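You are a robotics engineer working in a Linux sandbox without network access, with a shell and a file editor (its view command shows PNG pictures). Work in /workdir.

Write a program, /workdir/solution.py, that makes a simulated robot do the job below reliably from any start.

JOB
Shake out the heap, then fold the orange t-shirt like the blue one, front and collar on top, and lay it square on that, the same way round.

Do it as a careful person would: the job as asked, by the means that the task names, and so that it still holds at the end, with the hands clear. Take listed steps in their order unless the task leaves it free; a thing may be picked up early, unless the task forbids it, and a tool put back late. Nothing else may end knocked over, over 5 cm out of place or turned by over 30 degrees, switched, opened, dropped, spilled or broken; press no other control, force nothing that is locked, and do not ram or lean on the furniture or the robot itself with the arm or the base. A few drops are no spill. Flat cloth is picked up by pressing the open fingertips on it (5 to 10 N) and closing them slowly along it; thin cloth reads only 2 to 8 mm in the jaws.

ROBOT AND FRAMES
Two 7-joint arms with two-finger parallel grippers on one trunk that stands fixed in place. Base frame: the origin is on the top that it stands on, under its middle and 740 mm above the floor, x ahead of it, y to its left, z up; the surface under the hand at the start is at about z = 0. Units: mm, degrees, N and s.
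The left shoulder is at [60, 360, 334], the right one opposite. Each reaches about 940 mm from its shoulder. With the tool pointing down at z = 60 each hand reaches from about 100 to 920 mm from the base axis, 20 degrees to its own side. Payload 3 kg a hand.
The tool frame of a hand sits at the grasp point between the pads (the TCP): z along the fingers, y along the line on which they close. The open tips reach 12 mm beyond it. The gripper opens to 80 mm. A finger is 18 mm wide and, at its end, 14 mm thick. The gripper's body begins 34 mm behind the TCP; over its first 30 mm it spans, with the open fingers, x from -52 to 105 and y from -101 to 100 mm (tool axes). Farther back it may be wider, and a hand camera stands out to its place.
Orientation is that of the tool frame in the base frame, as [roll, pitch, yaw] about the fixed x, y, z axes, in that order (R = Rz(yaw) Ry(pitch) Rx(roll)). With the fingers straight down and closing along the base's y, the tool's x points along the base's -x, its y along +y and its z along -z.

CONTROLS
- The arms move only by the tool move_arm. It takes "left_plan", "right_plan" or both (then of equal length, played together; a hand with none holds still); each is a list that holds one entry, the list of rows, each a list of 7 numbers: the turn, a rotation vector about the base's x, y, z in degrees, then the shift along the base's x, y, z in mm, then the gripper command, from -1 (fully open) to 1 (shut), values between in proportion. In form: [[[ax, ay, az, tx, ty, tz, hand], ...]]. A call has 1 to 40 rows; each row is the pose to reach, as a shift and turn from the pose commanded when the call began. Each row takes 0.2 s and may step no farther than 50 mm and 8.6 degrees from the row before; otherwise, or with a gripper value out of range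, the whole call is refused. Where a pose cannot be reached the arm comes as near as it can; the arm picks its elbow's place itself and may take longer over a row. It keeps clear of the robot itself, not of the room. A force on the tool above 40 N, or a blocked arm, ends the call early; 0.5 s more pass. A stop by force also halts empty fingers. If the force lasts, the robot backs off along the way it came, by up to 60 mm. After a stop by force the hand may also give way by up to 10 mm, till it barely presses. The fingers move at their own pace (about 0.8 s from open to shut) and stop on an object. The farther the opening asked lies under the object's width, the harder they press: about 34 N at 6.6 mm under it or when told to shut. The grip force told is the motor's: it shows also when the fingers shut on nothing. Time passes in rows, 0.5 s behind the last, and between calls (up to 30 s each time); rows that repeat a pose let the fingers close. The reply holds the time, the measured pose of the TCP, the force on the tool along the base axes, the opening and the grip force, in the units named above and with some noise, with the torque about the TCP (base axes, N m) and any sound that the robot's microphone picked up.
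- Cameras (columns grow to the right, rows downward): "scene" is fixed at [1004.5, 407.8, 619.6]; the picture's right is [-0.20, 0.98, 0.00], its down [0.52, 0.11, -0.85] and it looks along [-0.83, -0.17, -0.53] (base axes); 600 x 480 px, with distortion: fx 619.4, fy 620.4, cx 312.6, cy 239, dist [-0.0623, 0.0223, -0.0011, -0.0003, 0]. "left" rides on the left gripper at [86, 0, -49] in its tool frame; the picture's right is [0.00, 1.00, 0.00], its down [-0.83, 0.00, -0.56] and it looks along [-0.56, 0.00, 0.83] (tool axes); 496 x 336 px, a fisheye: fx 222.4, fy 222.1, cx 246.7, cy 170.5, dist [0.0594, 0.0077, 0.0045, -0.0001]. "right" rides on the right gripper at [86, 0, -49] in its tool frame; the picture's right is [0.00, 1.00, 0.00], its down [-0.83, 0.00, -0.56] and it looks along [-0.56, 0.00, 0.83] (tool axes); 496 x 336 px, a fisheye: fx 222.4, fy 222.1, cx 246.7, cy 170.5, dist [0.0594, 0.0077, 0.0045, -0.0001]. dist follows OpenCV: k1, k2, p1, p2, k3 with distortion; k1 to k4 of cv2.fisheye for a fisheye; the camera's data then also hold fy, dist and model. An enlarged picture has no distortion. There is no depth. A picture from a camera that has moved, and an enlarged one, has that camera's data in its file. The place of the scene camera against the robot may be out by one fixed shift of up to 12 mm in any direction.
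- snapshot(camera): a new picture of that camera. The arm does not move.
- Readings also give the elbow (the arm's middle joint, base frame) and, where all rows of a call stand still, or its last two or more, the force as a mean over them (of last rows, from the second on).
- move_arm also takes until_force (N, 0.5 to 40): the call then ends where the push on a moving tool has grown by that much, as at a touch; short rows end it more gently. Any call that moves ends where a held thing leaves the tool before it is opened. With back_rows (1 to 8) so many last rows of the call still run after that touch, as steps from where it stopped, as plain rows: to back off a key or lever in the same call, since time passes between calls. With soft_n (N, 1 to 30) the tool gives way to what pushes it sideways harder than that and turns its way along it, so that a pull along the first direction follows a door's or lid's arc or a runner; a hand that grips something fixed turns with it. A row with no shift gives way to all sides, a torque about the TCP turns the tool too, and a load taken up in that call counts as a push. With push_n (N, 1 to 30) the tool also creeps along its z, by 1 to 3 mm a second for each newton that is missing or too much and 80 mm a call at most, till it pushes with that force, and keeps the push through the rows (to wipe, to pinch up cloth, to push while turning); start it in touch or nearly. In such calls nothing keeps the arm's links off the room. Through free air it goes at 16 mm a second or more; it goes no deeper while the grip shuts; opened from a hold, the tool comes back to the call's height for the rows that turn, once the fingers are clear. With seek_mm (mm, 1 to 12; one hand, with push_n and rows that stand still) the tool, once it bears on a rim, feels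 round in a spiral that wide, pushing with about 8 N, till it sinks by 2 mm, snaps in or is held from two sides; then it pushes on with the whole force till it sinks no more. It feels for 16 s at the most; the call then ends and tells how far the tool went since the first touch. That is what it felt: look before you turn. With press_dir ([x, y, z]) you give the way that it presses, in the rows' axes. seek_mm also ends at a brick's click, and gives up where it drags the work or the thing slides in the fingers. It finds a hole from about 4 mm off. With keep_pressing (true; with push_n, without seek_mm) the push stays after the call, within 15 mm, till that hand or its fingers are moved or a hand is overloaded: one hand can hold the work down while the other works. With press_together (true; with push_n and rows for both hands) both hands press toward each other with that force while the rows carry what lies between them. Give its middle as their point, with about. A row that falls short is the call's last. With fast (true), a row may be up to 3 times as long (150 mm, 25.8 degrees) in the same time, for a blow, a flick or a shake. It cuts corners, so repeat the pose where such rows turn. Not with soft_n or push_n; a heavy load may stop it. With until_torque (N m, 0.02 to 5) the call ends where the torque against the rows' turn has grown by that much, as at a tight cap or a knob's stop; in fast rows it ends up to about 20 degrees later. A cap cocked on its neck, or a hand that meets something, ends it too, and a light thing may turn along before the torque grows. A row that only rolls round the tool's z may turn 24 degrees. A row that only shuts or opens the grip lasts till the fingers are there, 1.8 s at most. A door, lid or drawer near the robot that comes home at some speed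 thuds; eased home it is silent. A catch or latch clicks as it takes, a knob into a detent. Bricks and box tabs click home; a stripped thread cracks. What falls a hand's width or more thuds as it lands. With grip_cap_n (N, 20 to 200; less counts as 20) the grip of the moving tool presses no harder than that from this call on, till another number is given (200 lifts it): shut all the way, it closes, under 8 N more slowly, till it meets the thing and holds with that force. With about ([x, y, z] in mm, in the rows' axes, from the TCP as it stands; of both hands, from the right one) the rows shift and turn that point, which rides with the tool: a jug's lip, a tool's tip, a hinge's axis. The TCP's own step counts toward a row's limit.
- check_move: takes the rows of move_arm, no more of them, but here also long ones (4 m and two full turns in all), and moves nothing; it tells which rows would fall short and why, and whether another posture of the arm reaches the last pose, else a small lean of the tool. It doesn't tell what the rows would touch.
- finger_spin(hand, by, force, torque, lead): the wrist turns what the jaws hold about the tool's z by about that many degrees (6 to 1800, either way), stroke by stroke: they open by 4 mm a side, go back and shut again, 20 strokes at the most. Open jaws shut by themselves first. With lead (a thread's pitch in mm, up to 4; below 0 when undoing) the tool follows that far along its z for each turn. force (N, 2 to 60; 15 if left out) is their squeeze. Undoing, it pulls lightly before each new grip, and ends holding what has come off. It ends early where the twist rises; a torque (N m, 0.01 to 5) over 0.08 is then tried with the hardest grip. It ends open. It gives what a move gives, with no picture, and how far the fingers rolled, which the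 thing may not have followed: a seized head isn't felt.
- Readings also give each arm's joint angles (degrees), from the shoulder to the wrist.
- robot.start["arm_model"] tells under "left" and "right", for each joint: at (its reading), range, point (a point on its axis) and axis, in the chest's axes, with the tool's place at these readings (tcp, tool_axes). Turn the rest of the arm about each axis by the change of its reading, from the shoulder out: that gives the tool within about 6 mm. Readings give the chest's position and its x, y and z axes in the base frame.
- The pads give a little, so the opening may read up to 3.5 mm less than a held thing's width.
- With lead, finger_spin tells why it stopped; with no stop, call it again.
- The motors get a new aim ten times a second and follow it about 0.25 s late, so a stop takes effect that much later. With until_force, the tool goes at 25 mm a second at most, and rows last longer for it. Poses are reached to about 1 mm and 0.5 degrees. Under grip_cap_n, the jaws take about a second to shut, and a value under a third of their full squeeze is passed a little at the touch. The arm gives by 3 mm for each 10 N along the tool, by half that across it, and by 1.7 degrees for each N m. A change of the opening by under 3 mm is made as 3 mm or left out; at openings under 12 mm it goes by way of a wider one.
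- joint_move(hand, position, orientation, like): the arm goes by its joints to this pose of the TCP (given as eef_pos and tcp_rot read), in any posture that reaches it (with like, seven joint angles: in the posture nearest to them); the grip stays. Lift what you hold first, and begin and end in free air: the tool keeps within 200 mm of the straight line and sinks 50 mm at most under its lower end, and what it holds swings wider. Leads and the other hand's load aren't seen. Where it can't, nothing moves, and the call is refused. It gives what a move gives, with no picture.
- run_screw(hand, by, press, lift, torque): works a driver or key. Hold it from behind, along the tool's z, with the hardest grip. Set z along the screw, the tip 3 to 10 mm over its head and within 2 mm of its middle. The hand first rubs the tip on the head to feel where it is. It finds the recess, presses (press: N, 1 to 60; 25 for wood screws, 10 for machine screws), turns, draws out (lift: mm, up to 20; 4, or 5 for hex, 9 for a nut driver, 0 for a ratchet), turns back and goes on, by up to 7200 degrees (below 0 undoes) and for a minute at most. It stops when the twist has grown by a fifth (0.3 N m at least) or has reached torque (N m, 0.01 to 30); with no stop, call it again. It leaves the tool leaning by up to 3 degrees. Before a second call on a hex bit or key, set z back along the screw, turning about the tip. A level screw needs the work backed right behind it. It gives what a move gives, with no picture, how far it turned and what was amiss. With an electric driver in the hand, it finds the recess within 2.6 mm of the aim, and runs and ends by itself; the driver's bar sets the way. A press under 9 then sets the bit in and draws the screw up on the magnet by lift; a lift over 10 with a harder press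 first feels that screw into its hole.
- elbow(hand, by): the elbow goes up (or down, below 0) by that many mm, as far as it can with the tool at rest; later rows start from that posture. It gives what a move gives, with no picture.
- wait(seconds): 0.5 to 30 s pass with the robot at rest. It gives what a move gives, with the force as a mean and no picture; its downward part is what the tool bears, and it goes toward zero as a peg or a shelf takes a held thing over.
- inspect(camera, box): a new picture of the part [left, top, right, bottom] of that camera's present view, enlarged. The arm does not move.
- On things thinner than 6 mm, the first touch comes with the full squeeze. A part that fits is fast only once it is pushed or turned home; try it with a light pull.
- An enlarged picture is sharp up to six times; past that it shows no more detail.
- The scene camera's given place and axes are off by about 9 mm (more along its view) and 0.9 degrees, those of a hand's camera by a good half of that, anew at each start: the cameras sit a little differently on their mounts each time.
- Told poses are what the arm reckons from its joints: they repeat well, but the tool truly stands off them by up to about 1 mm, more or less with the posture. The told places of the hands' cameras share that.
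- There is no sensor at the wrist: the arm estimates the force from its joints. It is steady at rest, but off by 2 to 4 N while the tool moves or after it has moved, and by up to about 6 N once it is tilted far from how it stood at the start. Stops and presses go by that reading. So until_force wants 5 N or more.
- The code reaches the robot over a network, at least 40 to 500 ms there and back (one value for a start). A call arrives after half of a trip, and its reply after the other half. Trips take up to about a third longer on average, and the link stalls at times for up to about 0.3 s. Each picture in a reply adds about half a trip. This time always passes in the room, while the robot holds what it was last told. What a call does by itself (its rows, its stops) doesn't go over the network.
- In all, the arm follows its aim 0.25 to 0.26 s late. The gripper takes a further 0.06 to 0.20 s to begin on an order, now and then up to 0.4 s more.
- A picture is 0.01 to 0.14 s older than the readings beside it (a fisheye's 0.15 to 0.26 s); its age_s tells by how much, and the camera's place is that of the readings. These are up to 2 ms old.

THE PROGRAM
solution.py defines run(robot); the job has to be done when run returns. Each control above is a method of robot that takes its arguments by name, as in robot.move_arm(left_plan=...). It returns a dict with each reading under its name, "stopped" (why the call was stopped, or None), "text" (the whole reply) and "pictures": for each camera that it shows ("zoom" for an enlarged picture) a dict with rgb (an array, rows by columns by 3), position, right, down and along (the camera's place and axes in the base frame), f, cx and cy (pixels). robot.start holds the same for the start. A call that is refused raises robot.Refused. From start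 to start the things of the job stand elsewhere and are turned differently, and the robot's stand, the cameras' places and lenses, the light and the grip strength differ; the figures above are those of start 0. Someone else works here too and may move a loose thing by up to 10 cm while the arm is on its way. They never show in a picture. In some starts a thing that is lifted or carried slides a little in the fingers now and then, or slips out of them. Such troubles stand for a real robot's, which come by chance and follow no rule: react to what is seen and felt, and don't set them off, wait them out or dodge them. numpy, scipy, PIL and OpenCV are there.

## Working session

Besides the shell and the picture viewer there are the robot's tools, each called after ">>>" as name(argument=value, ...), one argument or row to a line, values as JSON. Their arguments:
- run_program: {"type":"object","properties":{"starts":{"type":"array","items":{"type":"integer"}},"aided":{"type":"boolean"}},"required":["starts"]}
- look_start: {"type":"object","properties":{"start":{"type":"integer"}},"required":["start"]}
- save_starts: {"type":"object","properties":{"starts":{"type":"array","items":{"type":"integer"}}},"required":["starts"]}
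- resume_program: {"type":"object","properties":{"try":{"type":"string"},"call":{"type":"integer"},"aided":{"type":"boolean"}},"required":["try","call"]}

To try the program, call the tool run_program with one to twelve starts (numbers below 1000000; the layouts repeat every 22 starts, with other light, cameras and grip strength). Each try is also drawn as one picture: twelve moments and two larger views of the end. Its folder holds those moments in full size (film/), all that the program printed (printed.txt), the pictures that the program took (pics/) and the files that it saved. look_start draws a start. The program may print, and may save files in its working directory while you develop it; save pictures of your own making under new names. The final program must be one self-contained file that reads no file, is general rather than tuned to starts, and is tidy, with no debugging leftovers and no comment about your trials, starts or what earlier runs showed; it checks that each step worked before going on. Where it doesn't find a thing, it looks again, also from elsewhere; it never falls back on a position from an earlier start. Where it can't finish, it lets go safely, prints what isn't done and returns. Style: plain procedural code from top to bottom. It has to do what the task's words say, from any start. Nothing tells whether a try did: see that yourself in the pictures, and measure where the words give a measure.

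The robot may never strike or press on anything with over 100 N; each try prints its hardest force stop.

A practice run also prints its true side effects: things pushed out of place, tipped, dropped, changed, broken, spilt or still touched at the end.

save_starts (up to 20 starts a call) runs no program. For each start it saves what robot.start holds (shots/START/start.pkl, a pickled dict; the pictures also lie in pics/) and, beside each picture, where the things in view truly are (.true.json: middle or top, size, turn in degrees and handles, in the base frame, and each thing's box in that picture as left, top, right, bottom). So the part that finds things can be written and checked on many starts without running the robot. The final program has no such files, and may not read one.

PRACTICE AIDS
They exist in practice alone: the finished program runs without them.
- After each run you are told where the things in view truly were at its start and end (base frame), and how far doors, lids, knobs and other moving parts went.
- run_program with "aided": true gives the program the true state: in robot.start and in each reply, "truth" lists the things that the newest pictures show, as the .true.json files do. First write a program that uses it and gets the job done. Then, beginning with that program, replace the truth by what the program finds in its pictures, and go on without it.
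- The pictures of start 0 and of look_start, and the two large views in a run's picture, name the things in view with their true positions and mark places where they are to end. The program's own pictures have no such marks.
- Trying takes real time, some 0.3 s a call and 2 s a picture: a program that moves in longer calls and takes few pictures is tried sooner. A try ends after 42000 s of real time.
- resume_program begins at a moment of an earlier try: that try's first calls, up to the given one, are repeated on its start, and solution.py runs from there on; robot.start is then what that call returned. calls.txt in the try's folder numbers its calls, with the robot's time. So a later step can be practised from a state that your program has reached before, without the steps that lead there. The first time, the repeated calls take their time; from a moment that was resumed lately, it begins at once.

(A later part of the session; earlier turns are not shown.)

```bash
cd /workdir; cat dev/parts/3_*.py
```

```text
# ---------------------------------------------------------------- seeing

def camera_axes(picture):
    return np.array([picture["right"], picture["down"], picture["along"]], float).T


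def corrected(picture):
    """The picture with its camera's place and axes put right."""
    error, axes = scene["camera_error"][HANDS.index(picture["hand"])], camera_axes(picture)
    right, down, along = (axes @ Rotation.from_rotvec(error[3:], degrees=True).as_matrix()).T
    return {**picture, "position": picture["position"] + axes @ error[:3], "right": right, "down": down, "along": along}


def from_above(picture, z, grid=GRID):
    """The logarithm of a hand camera's colours at the grid's places; nan where it does not see them."""
    x, y, depth = np.moveaxis((in_space(grid, z) - picture["position"]) @ camera_axes(picture), -1, 0)
    angle = np.arctan2(np.hypot(x, y), depth)
    spread = angle * np.polyval([*picture["dist"][3::-1], 1], angle**2) / (np.hypot(x, y) + 1e-9)
    u, v = picture["cx"] + picture["f"] * x * spread, picture["cy"] + picture["fy"] * y * spread
    rgb = cv2.GaussianBlur(picture["rgb"].astype("f4"), (0, 0), 0.6)
    colours = np.log(cv2.remap(rgb, u.astype("f4"), v.astype("f4"), cv2.INTER_LINEAR) + 4)
    above_fingers = v < picture["cy"] + 60
    colours[~(above_fingers & (v > 1) & (u > 1) & (u < rgb.shape[1] - 2) & (angle < 1.02))] = np.nan
    return colours


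def warmth(colours):
    return colours[..., 0] - colours[..., 2]


def redness(colours):
    return colours[..., 0] - 1.5 * colours[..., 1] + 0.5 * colours[..., 2]


def disc(mm):
    return cv2.getStructuringElement(cv2.MORPH_ELLIPSE, (2 * round(mm / CELL) + 1,) * 2)


def grown(mask, mm):
    return cv2.dilate(mask.astype("u1"), disc(mm)) > 0


def cleaned(mask, mm):
    return cv2.morphologyEx(mask.astype("u1"), cv2.MORPH_OPEN, disc(mm)) > 0


def value_at(image, p):
    cell = (np.asarray(p) - GRID[0, 0]) / CELL
    return image[np.clip(np.rint(cell.real).astype(int), 0, GRID.shape[0] - 1),
                 np.clip(np.rint(cell.imag).astype(int), 0, GRID.shape[1] - 1)]


def area(mask):
    return mask.sum() * CELL**2


def blobs(mask):
    """The mask's separate parts with their holes filled, the largest first."""
    contours = cv2.findContours(mask.astype("u1"), cv2.RETR_EXTERNAL, cv2.CHAIN_APPROX_NONE)[0]
    return [cv2.drawContours(np.zeros(mask.shape, "u1"), [c], 0, 1, -1) > 0
            for c in sorted(contours, key=cv2.contourArea, reverse=True)[:4]]


def even_outline(corners, smooth=1):
    """Points about 6 mm apart along a closed polygon, with their outward normals."""
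    corners = np.r_[corners, corners[0]]
    way = np.r_[0, np.cumsum(abs(np.diff(corners)))]
    points = np.interp(np.linspace(0, way[-1], max(int(way[-1] / 6), 8), endpoint=False), way, corners)
    normals = unit(np.roll(points, -smooth) - np.roll(points, smooth)) / 1j
    return points, normals * np.sign((points.conj() * normals).real.sum())


def outline(mask):
    contour = max(cv2.findContours(mask.astype("u1"), cv2.RETR_EXTERNAL, cv2.CHAIN_APPROX_NONE)[0], key=len)
    points, normals = even_outline(GRID[contour[:, 0, 1], contour[:, 0, 0]], 2)
    return points + normals * CELL / 2, normals


def pattern(half):
    """The points and normals of a symmetric piece of outline that is open at its near end."""
    corners = mirrored(half)
    points, normals = even_outline(corners)
    return part_of((points, normals), (abs(points.real - corners[-1].real) > 1) | (abs(points.imag) > corners[-1].imag))


def part_of(edge, chosen):
    return edge[0][chosen], edge[1][chosen]


def misfit(edge, model, frame):
    """Distances between seen points (rows) and model points (columns); large where they face apart."""
    facing = (edge[1][:, None] / (model[1] * frame[1])).real
    return abs(edge[0][:, None] - place(frame, model[0])) + 100 * over(0.85 - facing)


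def refine(edge, model, frame):
    """Slides and turns the frame till the model lies on the nearest parts of the seen edge."""
    origin, direction = frame
    for reach in (16, 12, 9, 7, 5, 5):
        distances = misfit(edge, model, (origin, direction))
        nearest, weight = distances.argmin(1), np.exp(-(distances.min(1) / reach) ** 2 / 4)
        points, normals = place((origin, direction), model[0][nearest]), model[1][nearest] * direction
        pivot = np.average(points, weights=weight + 1e-9)
        slopes = np.c_[normals.real, normals.imag, (1j * (points - pivot) / normals).real / 100] * weight[:, None]
        gaps = ((edge[0] - points) / normals).real * weight
        x, y, turn = np.linalg.solve(slopes.T @ slopes + 0.3 * np.eye(3), slopes.T @ gaps)
        origin = pivot + x + 1j * y + (origin - pivot) * np.exp(1j * turn / 100)
        direction = direction * np.exp(1j * turn / 100)
    return origin, direction


def fits(edge, model, directions, count):
    """Frames in which the model lies on much of the seen edge, found by voting."""
    found, middle = [], edge[0].mean()
    for direction in directions:
        i, j = np.nonzero((edge[1][:, None] / (model[1] * direction)).real > 0.96)
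        cells = (edge[0][i] - model[0][j] * direction - middle) / 6 + 100 + 100j
        votes = np.histogram2d(cells.real, cells.imag, 200, [[0, 200]] * 2)[0]
        votes = cv2.GaussianBlur(votes, (0, 0), 1)
        x, y = np.unravel_index(votes.argmax(), votes.shape)
        found.append((votes.max(), middle + 6 * (x - 99.5 + 1j * (y - 99.5)), direction))
    peaks = []
    for _, origin, direction in sorted(found, key=lambda f: -f[0]):
        if all(abs(origin - o) + 200 * abs(direction - d) > 60 for o, d in peaks):
            peaks.append((origin, direction))
    return [refine(edge, model, frame) for frame in peaks[:count]]


def matched(edge, model, frame, tolerance=8):
    """For each model point, how well (0 to 1) the seen edge runs through it."""
    return np.exp(-(over(misfit(edge, model, frame).min(0) - 3) / tolerance) ** 2)


def grain_matches(pictures):
    """Pairs of rays (two picture numbers, two directions in their cameras) that meet the same wood grain."""
    grains = []
    for picture in pictures:
        colours = from_above(picture, 0)
        wood = (warmth(colours) > 0.35) & (redness(colours) < 0.27)
        grey = np.nan_to_num(colours.mean(-1), nan=4)
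        grain = cv2.GaussianBlur(grey, (0, 0), 0.5) - cv2.GaussianBlur(grey, (0, 0), 4)
        grain /= np.sqrt(cv2.GaussianBlur(grain**2, (0, 0), 8) + 1e-4)
        wood &= (abs(GRID.real - 380) < 430) & (abs(GRID.imag) < 680)
        grains.append((np.clip(128 + 45 * grain, 0, 255).astype("u1"), ~grown(~wood, 28)))
    pairs = []
    for i, j in zip(*np.triu_indices(len(pictures), 1)):
        both = (grains[i][1] & grains[j][1]).astype("u1")
        spots = cv2.goodFeaturesToTrack(grains[i][0], 150, 0.01, 12, mask=both, blockSize=15)
        for u, v in [] if spots is None else spots[:, 0].astype(int):
            window, patch = grains[j][0][v - 21:v + 22, u - 21:u + 22], grains[i][0][v - 13:v + 14, u - 13:u + 14]
            score = cv2.matchTemplate(window, patch, cv2.TM_CCOEFF_NORMED)
            a, b = np.unravel_index(score.argmax(), score.shape)
            if score[a, b] < 0.55 or min(a, b) < 1 or max(a, b) > 15:
                continue
            peak = score[a - 1:a + 2, b - 1:b + 2]
            da, db = np.gradient(peak)
            mixed = (da[1, 2] - da[1, 0]) / 2
            bend = [[np.diff(peak[:, 1], 2)[0], mixed], [mixed, np.diff(peak[1], 2)[0]]]
            if np.linalg.eigvalsh(bend).max() < -0.015:
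                shift = CELL * flat([a - 8, b - 8] - np.linalg.solve(bend, [da[1, 1], db[1, 1]]))
                rays = [(in_space(p, 0) - pictures[k]["position"]) @ camera_axes(pictures[k])
                        for k, p in ((i, GRID[v, u]), (j, GRID[v, u] + shift))]
                pairs.append([i, j, *rays[0], *rays[1]])
    return np.array(pairs).reshape(-1, 8)


def calibrate(pictures):
    """Finds how the hand cameras sit on their mounts, so that all pictures agree on the table's grain."""
    def disagreement(error, pairs, scale):
        scene["camera_error"] = error.reshape(2, 6)
        views = [corrected(p) for p in pictures]
        places, axes = np.array([v["position"] for v in views]), np.array([camera_axes(v) for v in views])
        hits = []
        for k, ray in ((pairs[:, 0].astype(int), pairs[:, 2:5]), (pairs[:, 1].astype(int), pairs[:, 5:])):
            ray = np.einsum("nij,nj->ni", axes[k], ray)
            hits.append(places[k, :2] - ray[:, :2] * places[k, 2:] / ray[:, 2:])
        return np.r_[(hits[0] - hits[1]).ravel() / scale, error / np.tile([4, 4, 6, 0.5, 0.5, 0.5], 2)]

    scene["camera_error"] = np.zeros((2, 6))
    for scale in (3, 1):
        pairs = grain_matches([corrected(p) for p in pictures])
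        best = least_squares(disagreement, scene["camera_error"].ravel(), loss="cauchy", args=(pairs, scale))
        scene["camera_error"] = best.x.reshape(2, 6)


def median_seen(views):
    """The median over the views that see a place; 0 where none does."""
    views = np.sort(views, 0)
    count = np.isfinite(views).sum(0, keepdims=True)
    middle = [np.take_along_axis(views, k, 0)[0] for k in (over(count - 1) // 2, count // 2)]
    return np.nan_to_num(np.mean(middle, 0))


def find_pile(pictures):
    """Finds the blue shirt, its height from the pictures' parallax and its collar from outline and seam."""
    model, guess = even_outline(mirrored(FOLDED)), 30
    views = [from_above(p, guess) for p in pictures]
    best = (0.6, None)
    for blob in blobs(cleaned(median_seen([warmth(v) for v in views]) < -0.1, 10)):
        edge = outline(blob)
        for frame in fits(edge, model, heading(np.arange(0, 360, 5)), 1):
            best = max(best, (matched(edge, model, frame).mean(), blob), key=lambda b: b[0])
    if best[1] is None:
        return False
    near = grown(best[1], 25)
    whole = [k for k, v in enumerate(views) if np.isfinite(v[near]).all()
             and 0.85 < area(near & (warmth(v) < -0.1)) / area(best[1]) < 1.2]
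    if not whole:
        return False
    slopes, places = [[0, 0, 0.05]], [0.05 * guess]
    for k in whole:
        middle, eye = GRID[near & (warmth(views[k]) < -0.1)].mean(), np.array(pictures[k]["position"])
        lean = (flat(eye) - middle) / (eye[2] - guess)
        slopes += [[1, 0, -lean.real], [0, 1, -lean.imag]]
        places += [(middle - lean * guess).real, (middle - lean * guess).imag]
    x, y, z = np.linalg.lstsq(slopes, places, rcond=None)[0]
    scene["pile_top"] = z + 13
    colours = median_seen([from_above(pictures[k], z + 8) for k in whole])
    edge = outline(blobs(cleaned(near & (warmth(colours) < -0.1), 10))[0])
    grey = cv2.GaussianBlur(colours.mean(-1), (0, 0), 1)

    def likeness(frame):
        seam = value_at(grey, place(frame, COLLAR - 14)) - value_at(grey, place(frame, COLLAR))
        return matched(edge, model, frame, 4).mean() + 3 * np.median(seam)

    first = fits(edge, model, heading(np.arange(0, 360, 5)), 1)[0]
    scene["pile"] = max((refine(edge, model, (x + 1j * y, first[1] * 1j**k)) for k in range(4)), key=likeness)
    return True


def find_table(pictures):
    """Finds the table's four edges. One that does not show clearly is put just beyond what stands on it."""
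    slopes = []
    for colours in (from_above(p, 0) for p in pictures):
        tints = cv2.GaussianBlur(np.dstack([warmth(colours), 2 * redness(colours), colours.mean(-1) / 2]), (0, 0), 1.3)
        slopes.append(np.gradient(tints, CELL, axis=(0, 1)))
    slope = flat(np.moveaxis(median_seen(slopes), 0, -1))
    strength = length(abs(slope))[..., 0]
    steep = strength > 0.002
    weight = np.minimum(strength[steep] / 0.006, 1) * CELL**2 / 12
    slope, points = slope[steep] / strength[steep][:, None], GRID[steep]
    standing = np.r_[list(SHOULDER.values()), place(scene["pile"], mirrored(FOLDED))]

    def edge_toward(normal):
        nearest = (standing / normal).real.max()
        beyond = (points / normal).real - nearest
        square_on = ((slope / normal).real ** 2).sum(1) ** 2
        lengths = np.bincount((beyond[beyond > 0] / 4).astype(int), (weight * square_on)[beyond > 0], 400)
        lengths = np.convolve(lengths, np.ones(3), "same") - np.convolve(lengths, np.ones(21) / 7, "same")
        return lengths.max(), nearest + (4 * lengths.argmax() + 2 if lengths.max() > 280 else 45)

    def sides(angle):
        return np.array([edge_toward(heading(angle) * 1j**k) for k in range(4)])

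    angle = max(np.arange(0, 90, 1.5), key=lambda a: sides(a)[:, 0].sum())
    angle = max(angle + np.arange(-1, 1.1, 0.5), key=lambda a: sides(a)[:, 0].sum())
    scene["table"] = heading(angle) * 1j ** np.arange(4), sides(angle)[:, 1]


def follow_pile(pictures):
    """Keeps the pile's place up to date from as much of its edge as shows."""
    points, normals = [], []
    for picture in pictures:
        colours = from_above(picture, scene["pile_top"] - 5)
        blue = cleaned((warmth(colours) < -0.1) & (abs(GRID - scene["pile"][0]) < 260), 5)
        blue &= outside(scene["table"], GRID) < 20
        for blob in blobs(blue):
            p, n = outline(blob)
            beside = value_at(colours, p + 9 * n)
            free = (redness(beside) < scene["wood"] + 0.1) & (warmth(beside) > 0.5) & (area(blob) > 1500)
            points, normals = np.r_[points, p[free]], np.r_[normals, n[free]]
    if len(points) > 40:
        edge, model = (points, normals), even_outline(mirrored(FOLDED))
        frames = fits(edge, model, scene["pile"][1] * heading(np.arange(-40, 41, 5)), 1)
        frames.append(refine(edge, model, scene["pile"]))
        shares = [matched(edge, model, frame, 4).mean() for frame in frames]
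        if max(shares) > 0.45:
            scene["pile"] = frames[int(shares[1] > shares[0] - 0.1)]


def find_shirt(colours):
    """What a view from above shows of the orange shirt, or None."""
    on_table = (outside(scene["table"], GRID) < -3) & (abs(GRID) > 70)
    for h in HANDS:
        on_table &= abs(GRID - SHOULDER[h]) > 105
    red, warm = (cv2.GaussianBlur(tint(colours), (0, 0), 0.7) for tint in (redness, warmth))
    wood = on_table & (warm > 0.5) & (red < 0.27)
    if area(wood) < 5000:
        return None
    scene["wood"] = np.median(red[wood])
    orange = cleaned(on_table & (red > scene["wood"] + 0.125) & (warm > red + 0.33), 2.5)
    parts = blobs(orange)
    if not parts or area(parts[0]) < 4000:
        return None
    pale = cleaned((warm < 0.55) & (warm > -0.05) & ~grown(warm < -0.2, 8), 4)
    near = grown(parts[0], 40)
    pale &= near & (outside(convex_sides(GRID[orange & near]), GRID) < 0)
    mask = blobs(orange | grown(pale, 4))[0]
    return {"mask": mask, "edge": outline(mask), "print": GRID[pale & mask], "middle": GRID[mask].mean(),
            "whole": np.isfinite(red[grown(mask, 10)]).all()}


def eye(p, z, yaw, tilt=22):
    """The pose that puts a hand's camera at this place, looking nearly straight down."""
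    poses = pose(p, z, yaw, tilt * heading(yaw), 80)
    poses[..., :3] -= CAMERA @ tool_axes(poses)
    return poses


def snap(hands):
    now["robot"].wait(seconds=0.5)
    return [{**now["robot"].snapshot(camera=h)["pictures"][h], "hand": h} for h in hands]


def survey(turn=0):
    """Looks over the whole table from six places; gives the middle of the orange shirt, or None."""
    pictures = []
    for p, z, yaw, tilt in ((400 + 200j, 620, 0, 22), (430 + 400j, 500, -80, 22), (520 + 230j, 520, -165, 30)):
        travel({h: eye(p.real + 1j * SIDE[h] * (p.imag + 2 * turn), z, SIDE[h] * (yaw + turn), tilt) for h in HANDS})
        pictures += snap(HANDS)
    calibrate(pictures)
    pictures = [corrected(p) for p in pictures]
    if not find_pile(pictures):
        return None
    find_table(pictures)
    shirt = find_shirt(median_seen([from_above(p, 4) for p in pictures]))
    return shirt and shirt["middle"]


def glance(p, z=520):
    """Looks down on p with an empty hand; gives what shows of the shirt, or None."""
    choices = []
    for h in HANDS:
        if h not in shut_hands():
            poses = eye(p, z, -90 * SIDE[h] + np.arange(-120, 121, 15))
            effort = abs(poses[:, 3] - now[h][3]) + abs(p - SHOULDER[h]) - 30 * np.minimum(room({h: poses}), 25)
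            choices.append((effort.min(), h, poses[effort.argmin()]))
    _, h, goal = min(choices, key=lambda c: c[0])
    travel({h: goal})
    picture = corrected(snap([h])[0])
    follow_pile([picture])
    shirt = find_shirt(from_above(picture, height(GRID) + 4))
    if shirt:
        scene["shirt"] = shirt["middle"]
    return shirt


def look():
    """Looks at the shirt where it is thought to lie, and again till all of it is in view."""
    for z in (540, 580, 620):
        shirt = glance(scene["shirt"], z)
        if shirt and shirt["whole"]:
            break
    return shirt
```

```bash
cd /workdir; cat dev/parts/4_*.py dev/parts/5_*.py
```

```text
# ---------------------------------------------------------------- handling cloth

def holding(hands, middle, z, angle, span=0):
    """Poses of shut hands that stand span apart along angle, with their cameras outward."""
    poses = {}
    for h in hands:
        outward = SIDE[h] * heading(angle)
        p = middle + outward * span / 2
        lean = 10 * outward * (len(hands) == 2) * (np.asarray(span) < 200)
        poses[h] = pose(p, np.maximum(z, height(p, 5) + 22), angle - 90 - 90 * SIDE[h], lean)
    return poses


def descent(h, grip, opening, inward, levels):
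    """Poses so far above a pinch, with the jaws open and the finger on the inward side over the grip."""
    p = flat(grip) - inward * opening / 2
    lean = lean_of(leaned(h, pose(p, PINCH_Z, grip[..., 3], lean_of(grip))))
    z = PINCH_Z + 0.15 * abs(lean) + scene["pile_top"] * (off_pile(p) < -5)
    return pose(p[..., None], z[..., None] + levels, grip[..., 3:4], lean[..., None], opening)


def pinch_room(grips, opening, inward=0):
    return room({h: descent(h, grip, opening, inward, [135, 60, 0]) for h, grip in grips.items()}).min(-1)


def holds(h, least=0.7):
    return h in shut_hands() and least < now["reply"][h + "_opening"] < 25


def check_hold(hands):
    for h in hands:
        if not holds(h):
            raise RuntimeError(f"the {h} hand holds no cloth")


def pinch(grips, opening, inward=0, least=1.5):
    """Presses the open fingertips on the cloth and shuts them slowly; the one on the inward side stands still."""
    above = {h: descent(h, grip, opening, inward, [135, 42]) for h, grip in grips.items()}
    travel({h: way[0] for h, way in above.items()})
    go({h: way[1] for h, way in above.items()}, 100)
    gaps = np.r_[np.linspace(opening, 12, 5), 0, 0]
    for h, grip in grips.items():
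        way = descent(h, grip, opening, inward, [25, 20, 15, 10, 6, 4, 2])
        for deeper in (0, 0.6, 1.2):
            go({h: way}, may_stop=True, until_force=12)
            z = max(way[-1, 2] - 2, now["reply"][h + "_eef_pos"][2] - 2.2) - deeper
            go({h: pose(flat(grip) - inward * gaps / 2, z + (gaps == 0), grip[3], lean_of(way[-1]), gaps)}, may_stop=True)
            if holds(h, least):
                break
            go({h: pose(flat(now[h]), now[h][2] + np.array([4, 4, 4]), grip[3], lean_of(now[h]), opening)})
    check_hold(grips)


def let_go(hands, toward, opening, stroke=0, climb=0):
    """Opens with one finger standing still, strokes the cloth's edge flat and rises."""
    shifts = toward * (opening * np.array([0.25] + [0.5] * 6) + stroke * np.array([0, 0, 0, 0.5, 1, 1, 1]))
    rises = np.array([0, 0, 0, climb / 2, climb, 50, 110])
    gaps = opening * np.array([0.5] + [1] * 6)
    keep = [0, 1, 2, 3, 4, 5, 6] if stroke > 20 else [0, 1, 2, 4, 5, 6] if stroke else [0, 1, 2, 5, 6]
    go({h: pose(flat(now[h]) + shifts, now[h][2] + rises, now[h][3], lean_of(now[h]), gaps)[keep] for h in hands})


def set_down(hands):
    """Lowers what these hands hold, opens them and lifts them clear."""
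    ways = {}
    for h in hands:
        low = min(now[h][2], height(flat(now[h])) + 45)
        ways[h] = pose(flat(now[h]), low + np.array([0, 0, 0, 0, 110]), now[h][3], 0, np.array([0, 34, 34, 34, 34]))
    go(ways)


def lift(goals, speed):
    """Peels the held shirt off the table and takes it to these poses."""
    start, end = (np.mean([flat(poses[h]) for h in goals]) for poses in (now, goals))
    share = np.array([0.05, 0.3, 0.8, 1])
    detour = (scene["shirt"] - start) * np.array([0.08, 0.3, 0.4, 0]) - (end - start) * share * (share < 1)
    ways = {}
    for h, goal in goals.items():
        ways[h] = now[h] + np.outer(share, goal - now[h])
        ways[h][:, :3] += in_space(detour, (goal[2] - now[h][2]) * np.array([0.1, 0.2, 0.1, 0]))
    go(ways, speed)
    check_hold(goals)


def recover(keep_hold):
    """After a hitch: opens the hands and lifts them clear. One that holds the shirt up may keep it."""
    now["reply"] = now["robot"].wait(seconds=0.5)
    take_bearings(HANDS)
    keeper = [h for h in HANDS if keep_hold and holds(h) and now[h][2] > 120][:1]
    for h in HANDS:
        try:
            if h in keeper:
                scene["shirt"] = flat(now[h])
            elif holds(h) and not keeper:
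                set_down([h])
            elif now[h][6] == 0 or now[h][2] < 120:
                go({h: pose(flat(now[h]), np.maximum(now[h][2], [0, 0, 0, 150]), now[h][3], lean_of(now[h]), 34)})
        except (RuntimeError, now["robot"].Refused) as hitch:
            print("while letting go:", hitch)


# ---------------------------------------------------------------- choosing places

def awkward(h, p):
    """How hard it is for this hand to work at p."""
    reach = abs(p - SHOULDER[h])
    return over(310 - reach) + 2 * over(280 - reach) + over(reach - 680) + over(170 - np.real(p))


def pair_cost(frame, spot):
    """How hard it is to work with the left hand at this spot of the frame and the right one opposite."""
    askew = abs(np.angle(frame[1], deg=True))
    return awkward("left", place(frame, spot)) + awkward("right", place(frame, np.conj(spot))) + askew / 4


def crowding(frame, half):
    """How far a cloth of this half outline would reach onto the pile, against the arms or over the table's edge."""
    free = [off_pile(GRID) - 15, -outside(scene["table"], GRID) - 5] + [abs(GRID - s) - 105 for s in SHOULDER.values()]
    rim = even_outline(mirrored(half))[0]
    points = place((frame[0][:, None], frame[1][:, None]), np.r_[rim[::4], (rim[::12] + rim.mean()) / 2])
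    return over(-value_at(np.min(free, 0), points)).max(1)


def spots(xs, ys, angles, lengths=0):
    """Every combination of a place, a direction and a length."""
    return [a.ravel() for a in np.meshgrid(xs[:, None] + 1j * ys, heading(angles), lengths)]


def cheapest(cost, margin):
    """The index of the cheapest candidate that leaves the arms room (margin gives that)."""
    for chunk in np.argsort(cost)[:1600].reshape(-1, 40):
        spare = margin(chunk)
        if spare.max() > 6:
            return chunk[np.argmin(cost[chunk] + over(20 - spare) + 1e4 * (spare <= 6))]
    raise RuntimeError("no room to lay the shirt")


# ---------------------------------------------------------------- shaking out

def shake_and_lay(hands, frame, laid, cost, drop, spans):
    """Lifts the held shirt, shakes it and lays its free end out flat; the hands keep their hold.

    The cheapest of the candidates is taken: frame is where the free end comes to lie, pointing away
    from the hands, and laid is the length that is laid. Gives the frame that was taken.
    """
    def way(k):
        away, far = frame[1][k, None], laid[k, None]
        back = np.array([-20, -20, 5, 0, 0, 0]) + far * np.array([0, 0, 0, 0.5, 1, 1])
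        z = np.minimum(drop - back + [95, 50, 0, 0, 0, 0], [np.inf] * 5 + [45])
        span = spans[0] + (spans[1] - spans[0]) * np.array([0, 0, 0, 0.5, 1, 1])
        angle = pair_angle(away * (1j if len(hands) == 2 else -SIDE[hands[0]]))
        return holding(hands, frame[0][k, None] - away * back, z, angle, span)

    k = cheapest(cost, lambda k: room(way(k), PARK).min(-1))
    ways = way(k)
    lift({h: p[0] for h, p in ways.items()}, 90)
    go({h: p[0] + np.outer([-45, 45, -45, 45, 0, 0, 0], np.eye(7)[2]) for h, p in ways.items()}, 135)
    go({h: p[1:-1] for h, p in ways.items()})
    scene["shirt"] = frame[0][k] - frame[1][k] * min(laid[k], 280) / 2
    check_hold(hands)
    return frame[0][k], frame[1][k]


def lay_in_line(h):
    """Lays the shirt that hangs from this hand in a line, with its lowest tip toward the other hand."""
    end, away, laid = spots(np.arange(160, 401, 20), SIDE[h] * np.arange(20, 261, 20),
                            -90 * SIDE[h] + np.arange(-45, 46, 7.5), 270)
    frame = (end + away * laid, away)
    cost = 4 * crowding(frame, [20 + 60j, -300 + 70j]) + 2 * awkward(OTHER[h], place(frame, -24)) + awkward(h, end) / 2
    cost += abs(frame[0] - 250 + 120j * SIDE[h]) / 3
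    return shake_and_lay([h], frame, laid, cost, TIP_DROP, (0, 0))


def toward_trunk(longest):
    """Candidates for a lay with both hands that ends before the trunk: frames, lengths and the cost of the hands' place."""
    end, away, laid = spots(np.arange(110, 291, 15), np.arange(-90, 91, 15), np.arange(-45, 46, 7.5), np.arange(longest, 99, -10))
    return (end + away * laid, away), laid, longest - laid + 0.15 * pair_cost((end, away), 130j)


def lay_by_tips(span):
    """Lays out what hangs below the two held tips; below both sleeves that is the hem."""
    frame, laid, cost = toward_trunk(190)
    cost += 6 * crowding(frame, [150j, -90 + 170j, -190 + 170j]) + pair_cost(frame, -30 + 128j)
    return shake_and_lay(HANDS, frame, laid, cost, TIPS_DROP, (span, min(span, 260)))


def lay_by_hem(grips, inward):
    """Takes the hem's corners and lays the shirt out with its collar away from the robot."""
    pinch(grips, 30, inward)
    frame, laid, cost = toward_trunk(HEM_DROP - 6)
    cost += 6 * crowding(frame, [55j, -50 + 175j, -100 + 205j, -170 + 185j, -250 + 145j]) + pair_cost(frame, -40 + 72j)
    cost += sum(np.minimum(*(awkward(h, place(frame, -102 + s)) for h in HANDS)) for s in (160j, -160j))
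    scene["lay"] = "by the hem", shake_and_lay(HANDS, frame, laid, cost, HEM_DROP, (HEM_SPAN, HEM_SPAN))
    set_down(HANDS)


def take(hands, spot, inward):
    """Pinches this spot across the inward direction with the first of these hands that has room; gives that hand."""
    angles = 90 + np.arange(-120, 121, 15)
    for h in hands:
        grips = holding([h], spot, 0, angles)
        spare = pinch_room(grips, 40)
        k = np.argmax(np.minimum(spare, 20) - abs(angles - 90) / 30 + 5 * abs((heading(angles) / inward).real))
        if spare[k] > 0:
            pinch({h: grips[h][k]}, 40)
            return h
    raise RuntimeError("the shirt is out of reach")


def just_inside(shirt, tip):
    """A spot on the cloth just inside this point of its outline, and the direction that leads there."""
    inward = unit(GRID[shirt["mask"] & (abs(GRID - tip) < 45)].mean() - tip)
    return tip + 24 * inward, inward


def outermost(shirt, frame, around, outward, within):
    """The outline's outermost point near this place of the frame."""
    points = local(frame, shirt["edge"][0])
    return shirt["edge"][0][np.argmax((points / outward).real - 100 * over(abs(points - around) - within))]


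def best_fit(shirt, model, directions):
    frame = fits(shirt["edge"], model, directions, 1)[0]
    return matched(shirt["edge"], model, frame).mean(), frame


def face_up(shirt, around):
    return np.sum(abs(shirt["print"] - around) < 70) * CELL**2 > 1000


def flat_hem(shirt, lay):
    """The grips for the hem's corners and their inward direction, if the hem lies flat there; else None."""
    share, frame = best_fit(shirt, pattern(HEM), lay[1] * heading(np.arange(-24, 25, 3)))
    left, right = (outermost(shirt, frame, 143j * side, 1 + 1j * side, 50) - frame[1] * (38 + 18j * side) for side in (1, -1))
    if share > 0.8:
        return holding(HANDS, (left + right) / 2, 0, pair_angle(left - right), abs(left - right)), 1j * unit(left - right)
    return None


def sleeve(shirt, frame, side):
    """The hand that has to take this sleeve for the shirt to end face down, and where to take it."""
    hand = "left" if (side > 0) != face_up(shirt, place(frame, -145)) else "right"
    return hand, just_inside(shirt, outermost(shirt, frame, -110 + 190j * side, 1j * side, 80))


def free_sleeve(shirt, lay):
    """Where the shirt was laid by a diagonal: the frame of its top and the side of its free sleeve; else None."""
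    model, found = pattern(TOP + SLEEVE), []
    for side in (1, -1):
        shown = part_of(model, side * model[0].imag > -100)
        found.append((*best_fit(shirt, shown, lay[1] * heading(-side * np.arange(16, 71, 3))), side))
    share, frame, side = max(found, key=lambda f: f[0])
    return (frame, side) if share > 0.66 else None


def take_second_tip(h, owner):
    """Passes the shirt on till it hangs by a true tip in the owner's hand, and takes the lowest tip with the other.

    Gives that other hand and how far apart the hands may go. With no owner, the first hold does not count as a tip.
    """
    for _ in range(4):
        line = lay_in_line(h)
        for held in (True, False):
            shirt = glance(place(line, -60))
            if shirt is None:
                raise RuntimeError("the shirt is out of sight")
            tip = outermost(shirt, line, -120, 1, 220)
            drop = TIP_DROP + local(line, tip).real
            if held and h == owner and drop > 365:
                return take([OTHER[h]], *just_inside(shirt, tip)), min(drop - 50, TIPS_SPAN)
            if held:
                set_down([h])
        owner = OTHER[owner or h]
        h = take([owner, OTHER[owner]], *just_inside(shirt, tip))
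    raise RuntimeError("the shirt stays tangled")


def spread(h, owner, by_sleeve=False):
    """From one hand's hold works toward a hold on both sleeves, and lays the shirt out from there."""
    scene["lay"] = None, None
    second, span = take_second_tip(h, owner)
    lay = lay_by_tips(span)
    free = second if by_sleeve else OTHER[second]
    set_down([free])
    shirt = glance(place(lay, -70 + 70j * SIDE[free]))
    top = shirt and not flat_hem(shirt, lay) and free_sleeve(shirt, lay)
    if top and top[1] == SIDE[free] and abs(np.angle(top[0][1] / lay[1], deg=True)) < 56:
        hand, where = sleeve(shirt, *top)
        if hand == free:
            take([free], *where)
            lay = lay_by_tips(TIPS_SPAN)
    set_down(shut_hands())
    scene["lay"] = "by two tips", lay


def spread_by_sleeve(shirt, frame, sides):
    owner, where = min((sleeve(shirt, frame, side) for side in sides), key=lambda s: awkward(s[0], s[1][0]))
    spread(take([owner, OTHER[owner]], *where), owner, True)


def spread_anyhow(shirt):
    """Takes a heap by its middle and a shirt that lies more open by an outlying tip."""
    points, heap = shirt["edge"][0], area(shirt["mask"]) < 40000
    if heap:
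        depth = cv2.distanceTransform(shirt["mask"].astype("u1"), cv2.DIST_L2, 3)
        spot, inward = GRID.ravel()[depth.argmax()] + 12 * scene["hitches"] * heading(now["dice"].uniform(0, 360)), 1j
    else:
        unsound = over(outside(scene["table"], points) + 30) + over(40 - off_pile(points))
        unsound += np.minimum(*(awkward(h, points) for h in HANDS))
        luck = now["dice"].uniform(0, 5 + 40 * scene["hitches"], len(points))
        spot, inward = just_inside(shirt, points[np.argmax(abs(points - shirt["middle"]) - 2 * unsound + luck)])
    h = take(sorted(HANDS, key=lambda h: awkward(h, spot) + abs(spot - SHOULDER[h]) / 20), spot, inward)
    spread(h, None if heap else h)
```

```bash
cd /workdir; cat dev/parts/6_*.py dev/hooks.py; cat build.sh mockall.sh brief.sh
```

```text
# ---------------------------------------------------------------- folding

def edge_along(shirt, frame, start, direction):
    """How far the cloth reaches from a point of the frame in this direction."""
    steps = np.arange(0, 260.0)
    on_cloth = value_at(shirt["mask"], place(frame, start + direction * steps))
    return steps[on_cloth.argmin()]


def widths(shirt, frame):
    """How far the cloth reaches to the left and to the right, at three places along the sleeves."""
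    return np.array([[edge_along(shirt, frame, t, 1j * side) for t in (-70, -100, -130)] for side in (1, -1)])


def top_of(shirt, lay):
    """The frame of a shirt that was laid by its hem, and whether it lies ready to be folded."""
    model = pattern(TOP + [-165 + 170j, -175 + 145j, -260 + 145j])
    model = part_of(model, (model[0].real > -58) | (model[0].real < -180))
    _, frame = best_fit(shirt, model, lay[1] * heading(np.arange(-12, 13, 2)))
    shoulders = matched(shirt["edge"], model, frame)[model[0].real > -58].mean()
    return frame, shoulders > 0.7 and widths(shirt, frame).min() > 135 and not face_up(shirt, place(frame, -145))


def fold_sleeve(shirt, frame, side):
    """Pinches the sleeve's edge and turns it over onto the back."""
    inward = -1j * side * frame[1]
    slack = edge_along(shirt, frame, -100, 1j * side) - 32 - FOLD_LINE
    start = place(frame, -100 + 1j * side * (FOLD_LINE + slack))
    goal = place(frame, -104 + 1j * side * (FOLD_LINE + 34 - slack))
    sweep = np.linspace(0, np.pi, 7)[1:]
    p = start + (goal - start) * (1 - np.cos(sweep)) / 2
    z = np.interp(sweep, [0, np.pi], [18, 30]) + 60 * np.sin(sweep)
    choices = []
    for h in HANDS:
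        for angle in pair_angle(inward * np.array([1j, -1j])):
            grips, way = holding([h], start, 0, angle), holding([h], p, z, angle)
            spare = min(pinch_room(grips, 28, inward), room(way).min(), 30)
            choices.append((spare - abs(angle - 90) / 50 - awkward(h, start) / 10 - abs(start - SHOULDER[h]) / 100, spare, grips, way))
    _, spare, grips, way = max(choices, key=lambda c: c[0])
    if spare < -5:
        raise RuntimeError("a sleeve is out of reach")
    pinch(grips, 28, inward)
    go(way)
    check_hold(grips)
    let_go(grips, inward, 30, 8, 15)


def fold_sleeves(shirt, frame):
    """Folds both sleeves in and checks the result; gives the new view and frame."""
    collar = pattern(TOP)
    collar = part_of(collar, abs(collar[0].imag) < FOLD_LINE - 10)
    for _ in range(2):
        still_out = widths(shirt, frame).min(1) > 135
        if not still_out.any():
            break
        for side in np.array([1, -1])[still_out]:
            fold_sleeve(shirt, frame, side)
        shirt = look()
        if shirt is None:
            raise RuntimeError("the shirt is out of sight")
        frame = refine(shirt["edge"], collar, frame)
    if abs(widths(shirt, frame).mean(1) - FOLD_LINE).max() > 24:
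        raise RuntimeError("the sleeves do not lie folded")
    return shirt, frame


def s_way(frame, base):
    """The hands' way that lays the hanging shirt in this frame: hem first, then the chest back over it."""
    along = np.array([52, 52, -46, -114, -142, -112, -42, 15, 48])
    z = np.array([405, 365, 295, 210, 165, 180, 160, 108, 40])
    origin, direction = np.asarray(frame[0])[..., None], np.asarray(frame[1])[..., None]
    return holding(HANDS, origin + direction * along, z + base, pair_angle(direction / 1j), SHOULDER_SPAN)


def free_spot():
    """A frame on the bare table where the folded shirt can be laid and be fetched by one hand."""
    spot, direction, _ = spots(np.arange(200, 601, 20), np.arange(-400, 401, 20), 180 + np.arange(-45, 46, 15))
    carrier = min(HANDS, key=lambda h: abs(scene["pile"][0] - SHOULDER[h]))
    frame = (spot, direction)
    cost = 6 * crowding(frame, [130 + 110j, -130 + 110j]) + 2 * awkward(carrier, place(frame, -60))
    cost += sum(pair_cost((spot, -direction), t + 72j) for t in (140, -110)) + abs(direction - scene["pile"][1]) * 20
    k = cheapest(cost, lambda k: room(s_way((spot[k], direction[k]), 0)).min(-1))
    return spot[k], direction[k]


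def fold_in_half(shirt, frame):
    """Lifts the shirt by its shoulders and lays it folded on the pile, or beside it if both hands cannot get there."""
    spot = None if room(s_way(scene["pile"], scene["pile_top"])).min() > 2 else free_spot()
    edge = -60 + np.mean([edge_along(shirt, frame, -60 + s, 1) for s in (72j, -72j)])
    pinch(holding(HANDS, place(frame, edge - 31), 0, pair_angle(1j * frame[1]), SHOULDER_SPAN), 28, -frame[1], 2.6)
    lift({h: way[0] for h, way in (s_way(spot, 0) if spot else s_way(scene["pile"], scene["pile_top"])).items()}, 45)
    follow_pile([corrected(p) for p in snap(HANDS)])
    target = spot or scene["pile"]
    scene["shirt"] = target[0]
    go(s_way(target, 0 if spot else scene["pile_top"]))
    check_hold(HANDS)
    let_go(HANDS, target[1], 24, 53)


def folded_frame(shirt):
    """The frame of the shirt if it lies neatly folded, front up, else None."""
    if not face_up(shirt, shirt["middle"]) or not 0.7 < area(shirt["mask"]) / 32000 < 1.4:
        return None
    points = shirt["edge"][0]
    turn = heading(cv2.minAreaRect(np.c_[points.real, points.imag].astype("f4"))[2]) * 1j ** np.arange(4)
    direction = turn[np.argmax(((shirt["middle"] - shirt["print"].mean()) / turn).real)]
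    q = points / direction
    low, high = (np.percentile(q.real, k) + 1j * np.percentile(q.imag, k) for k in (2, 98))
    frame, size = ((low + high) / 2 * direction, direction), high - low
    filled = area(shirt["mask"]) / (size.real * size.imag)
    print_at = local(frame, shirt["print"].mean())
    neat = abs(size.real - 194) < 25 and abs(size.imag - 174) < 25 and filled > 0.85 and abs(print_at.imag) < 22
    return frame if neat else None


def off_target(frame):
    """How far the folded shirt's corners are from where they belong."""
    corners = np.array([95 + 84j, 95 - 84j, -95 + 84j, -95 - 84j])
    miss = local(scene["pile"], place(frame, corners)) - corners
    return max(abs(miss.real).max(), abs(miss.imag).max())


def carry(shirt, frame):
    """Takes the folded shirt by the middle of its fold and lays it on the pile, collar end first."""
    start = place(frame, 46 - edge_along(shirt, frame, 0, -1))
    goal, direction = scene["pile"]
    p = np.r_[start + frame[1] * np.array([16, 76, 76]), goal + direction * np.array([95, 85, 10, -52])]
    z = np.r_[height(start) + np.array([90, 200, 240]), scene["pile_top"] + np.array([225, 160, 95, 27])]
    choices = []
    for h in HANDS:
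        for first in pair_angle(frame[1] * np.array([1j, -1j])):
            for full_turn in (-360, 0, 360):
                turn = np.angle(direction / frame[1], deg=True) + full_turn
                grips = holding([h], start, 0, first)
                way = holding([h], p, z, first + turn * np.array([0, 0, 0, 1, 1, 1, 1]))
                spare = min(pinch_room(grips, 44, frame[1]), room(way).min(), 30)
                choices.append((spare - abs(turn) / 50, grips, way))
    spare, grips, way = max(choices, key=lambda c: c[0])
    if spare < -8:
        raise RuntimeError("the pile is out of reach")
    pinch(grips, 44, frame[1], 4)
    go(way)
    check_hold(grips)
    scene["shirt"] = goal
    let_go(grips, -direction, 44)


# ---------------------------------------------------------------- the job

def advance():
    """Looks at the shirt and does the next step. True once it lies folded on the pile."""
    if shut_hands():
        return spread(shut_hands()[0], None)
    shirt = look() if scene["shirt"] is not None else None
    if shirt is None:
        scene["shirt"] = survey(now["dice"].uniform(-12, 12) if "camera_error" in scene else 0)
        return False
    how, lay = scene["lay"]
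    if how == "folded" and (frame := folded_frame(shirt)):
        return off_target(frame) < 20 or carry(shirt, frame)
    if how == "by the hem" and scene["hitches"] < 2:
        frame, ready = top_of(shirt, lay)
        if not ready:
            return spread_by_sleeve(shirt, frame, (1, -1))
        fold_in_half(*fold_sleeves(shirt, frame))
        scene["lay"] = "folded", None
        return False
    if how == "by two tips" and scene["hitches"] < 2:
        if (hem := flat_hem(shirt, lay)) and pinch_room(hem[0], 30, hem[1]) > -3:
            return lay_by_hem(*hem)
        if top := free_sleeve(shirt, lay):
            return spread_by_sleeve(shirt, top[0], top[1:])
    return spread_anyhow(shirt)


def run(robot):
    scene.clear()
    scene.update(shirt=None, lay=(None, None), hitches=0)
    now.clear()
    now.update(robot=robot, reply=robot.start, dice=np.random.default_rng(0))
    take_bearings(HANDS)
    for _ in range(ROUNDS):
        try:
            if advance():
                print("The orange t-shirt lies folded on the blue one.")
                return
            scene["hitches"] = 0
        except (RuntimeError, robot.Refused) as hitch:
            print("step broken off:", hitch)
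            scene["hitches"] += 1
            recover(scene["hitches"] < 2)
    recover(False)
    print("Not done: the orange t-shirt does not lie neatly folded on the blue one.")


# ======== dev hooks
import os, time, pickle, traceback
_T0 = time.time(); _N = [0]
_MOCK = os.environ.get("MOCKDIR")
LIMIT = float(os.environ.get("LIMIT", 360))
def say(*a):
    with open("log.txt", "a") as f: f.write(" ".join(map(str, a)) + "\n")
print = say
def _c(p): return f"({p.real:.0f},{p.imag:.0f})"
def _f(fr): return _c(fr[0]) + f"@{np.angle(fr[1], deg=True):.0f}"
def _t(): return f"t={now['reply']['time']:.0f} c={_V.get('calls')}"
def _wrap(name, after=None, before=None):
    f = globals()[name]
    def g(*a, **k):
        if before: before(*a, **k)
        r = f(*a, **k)
        if after: after(r, *a, **k)
        return r
    globals()[name] = g
_V = {"tag": "start"}
def _tag(t): return lambda *a, **k: _V.update(tag=t)
def _save():
    if "im" in _V: cv2.imwrite(_V["name"], _V["im"][::-1, ::-1, ::-1])
def _px(p): q = (np.asarray(p) - _V["o"]) / 1.5; return np.stack([q.imag, q.real], -1).round().astype("i4")
def _dots(P, c):
    for q in _px(P): cv2.circle(_V["im"], tuple(map(int, q)), 0, c)
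def _truth(key):
    return [t for t in _V.get("truth") or [] if key in t["name"]]
def _after_follow(r, pics):
    _V["pic"] = pics[0]
    if len(pics) > 1 or abs(_V.get("pile", 0) - scene["pile"][0]) > 4: say("   pile", _f(scene["pile"]), [(t["centre"], t.get("yaw")) for t in _truth("blue") + _truth("yellow")]); _V["pile"] = scene["pile"][0]
_wrap("follow_pile", _after_follow)
def _after_look(sh, p, z=0):
    _N[0] += 1
    c = sh["middle"] if sh else p
    _V["o"] = c - 300 - 300j; g = _V["o"] + 1.5 * (np.arange(400)[:, None] + 1j * np.arange(400))
    _V["im"] = np.clip(np.exp(np.nan_to_num(from_above(_V["pic"], height(g) + 4, g))) * 1.4, 0, 255).astype("u1")
    _V["name"] = f"v_{_N[0]:02d}.png"
    pickle.dump({"pic": _V["pic"], "scene": dict(scene), "truth": _V.get("truth"), "last": _V.get("last"), "now": {h: now[h] for h in HANDS}}, open(f"s_{_N[0]:02d}.pkl", "wb"))
    if sh: _dots(sh["edge"][0], (0, 255, 0))
    _dots(even_outline(place(scene["pile"], mirrored(FOLDED)))[0][::2], (255, 255, 255))
    if "last" in _V: _dots(place(_V["last"], np.r_[np.arange(-60, 61, 6) * 1j, -np.arange(0, 90, 6)]), (120, 120, 255))
    for t in _truth("orange"):
        if "own_corners" in t:
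            for k, q in enumerate(_px(flat(np.array(t["own_corners"] + [t["neck"]])))): cv2.putText(_V["im"], "o", (int(q[0]) - 4, int(q[1]) + 3), 0, 0.45, [(255, 0, 255), (255, 0, 255), (0, 0, 0), (0, 0, 0), (255, 255, 255)][k], 1)
    _save()
    say(f"L{_N[0]} {_t()} real={time.time()-_T0:.0f} step={_V['tag']}", sh and f"mid {_c(sh['middle'])} area {area(sh['mask'])/1000:.0f} print {len(sh['print'])*CELL**2:.0f} whole {sh['whole']} held {shut_hands()}")
_wrap("glance", _after_look)
def _after_fit(r, sh, model, dirs):
    if r[0] > 0.62: _dots(place(r[1], model[0]), (80, 200, 255)); _save()
    say(f"   fit {len(model[0])} {r[0]:.2f} {_f(r[1])}")
_wrap("best_fit", _after_fit)
_wrap("top_of", lambda r, sh, lay: say("   top", _f((local(lay, r[0][0]), r[0][1] / lay[1])), r[1], widths(sh, r[0]).astype(int).tolist()))
def _before_pinch(grips, opening, inward=0, least=0):
    if "im" in _V:
        for h, g in grips.items():
            d = 1j * heading(g[3]) * opening / 2; m = flat(g) - inward * opening / 2
            cv2.line(_V["im"], *[tuple(map(int, q)) for q in _px([m - d, m + d])], (255, 255, 0) if h == "left" else (0, 255, 255), 2)
        _save()
    _V["tries"] = []
def _hands(hs): return " ".join(f"{h[0]}{now[h][:6].round().astype(int).tolist()} op {now['reply'][h+'_opening']}" for h in hs)
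_wrap("pinch", lambda r, grips, *a, **k: say("   pinch", _t(), _hands(grips), *_V["tries"]), _before_pinch)
def _after_go(r, ways, speed=45, may_stop=False, **k):
    R = now["reply"]
    if may_stop:
        h = list(ways)[0]; _V["tries"].append(f"[z{R[h+'_eef_pos'][2]} F{R[h+'_wrist_force'][2]:.0f}{' STOP' if R['stopped'] else ''}" if k else f"{R[h+'_opening']}{' STOP' if R['stopped'] else ''}]")
    for h in ways:
        if not _MOCK:
            e = np.linalg.norm(arm_balls(h, now[h])[0][len(HAND_BALLS)] - R[h + "_elbow"])
            if e > 130 and abs(e - _V.get("e", 0)) > 30: _V["e"] = e; say("   elbow off", h, round(e), now[h].round().tolist(), R[h + "_joint angles"])
_wrap("go", _after_go)
def _after_lay(r, hands, frame, laid, cost, drop, spans):
    _V["last"] = r; _V["tag"] = {TIP_DROP: "line", TIPS_DROP: "tips", HEM_DROP: "hem"}[drop]
    say("   laid", _V["tag"], _f(r), _t(), _hands(hands))
_wrap("shake_and_lay", _after_lay)
_wrap("fold_sleeve", None, _tag("sleeve")); _wrap("fold_in_half", None, _tag("folded")); _wrap("carry", None, _tag("carried"))
_wrap("let_go", None, lambda hs, *a, **k: say("   release", _t(), _hands(hs)))
_wrap("recover", None, lambda k: say("   recover", _t(), _hands(HANDS), _V.get("tries", "")) or _V.update(tag=_V["tag"].rstrip("X") + "X"))
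_wrap("survey", lambda r, *a: say("survey", _t(), r, "pile" in scene and (_f(scene["pile"]), round(scene["pile_top"]), scene["table"][1].round().tolist(), scene["camera_error"].round(1).tolist())))
_wrap("fold_sleeves", lambda r, *a: say("   widths", widths(*r).astype(int).tolist(), _f(r[1])))
def _after_folded(r, sh):
    q = local(r or scene["pile"], sh["edge"][0])
    say("   folded", r and (_f((local(scene["pile"], r[0]), r[1] / scene["pile"][1])), round(off_target(r))), "size", round(np.ptp(q.real)), round(np.ptp(q.imag)))
    if not _MOCK:
        z = now["robot"].inspect(camera=_V["pic"]["hand"], box=[178, 60, 318, 200])["pictures"]["zoom"]["rgb"]
        cv2.imwrite(f"z_{_N[0]:02d}.png", z[..., ::-1])
_wrap("folded_frame", _after_folded)
def _before_adv():
    if now["reply"]["time"] - now["robot"].start["time"] > LIMIT: raise SystemError("dev time limit")
_wrap("advance", None, _before_adv)
_run = run
class _Spy:
    def __init__(s, r): s.r = r; s.start = r.start; s.Refused = r.Refused; _V["calls"] = 0
    def __getattr__(s, name):
        def f(**k):
            try: out = getattr(s.r, name)(**k)
            except s.Refused as e: say("   REFUSED", name, str(e)[:160], k.get("position", "")); raise
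            _V["calls"] += 1
            if name == "snapshot": _V["truth"] = out.get("truth")
            return out
        return f
def run(robot):
    try: _run(_Spy(robot))
    except Exception: say(traceback.format_exc()[-900:])
    say("end", _t(), f"real={time.time()-_T0:.0f}")
#!/bin/bash
cd /workdir; cat dev/parts/[1-6]_*.py > dev/core.py; cat dev/core.py dev/hooks.py "$@" > solution.py; python3 -m py_compile solution.py && wc -l dev/core.py
#!/bin/bash
cd /workdir
for f in ${FACES:-0 1}; do for l in ${@:-0 1 2 3 5 6 7 9 10 12 14 19}; do echo "$l $f"; done; done | xargs -P2 -L1 sh -c 'timeout 500 python3 dev/mock3.py $0 $1 > /tmp/mock_$0_$1.txt 2>&1'
for f in ${FACES:-0 1}; do for l in ${@:-0 1 2 3 5 6 7 9 10 12 14 19}; do echo "== $l $f: $(grep -o 'step=[a-zX]*' /tmp/mock_${l}_$f.txt | cut -c6- | tr '\n' ' ') $(grep ^end /tmp/mock_${l}_$f.txt)"; grep -E '!!|broken|Error|Not done|letting' /tmp/mock_${l}_$f.txt | cut -c1-170 | uniq | head -4; done; done
#!/bin/bash
cd /workdir; date
for d in runs/$1_*; do s=${d##*start}; echo "== $s (L$((s%22))): $(grep -o 'step=[a-zX]*' $d/log.txt | cut -c6- | tr '\n' ' ') $(grep ^end $d/log.txt)"; grep -E 'broken|Error|Not done|lies folded|letting|  folded|widths' $d/log.txt | cut -c1-150 | uniq -c | sed 's/^ *1 //' | head -${2:-8}; done
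```

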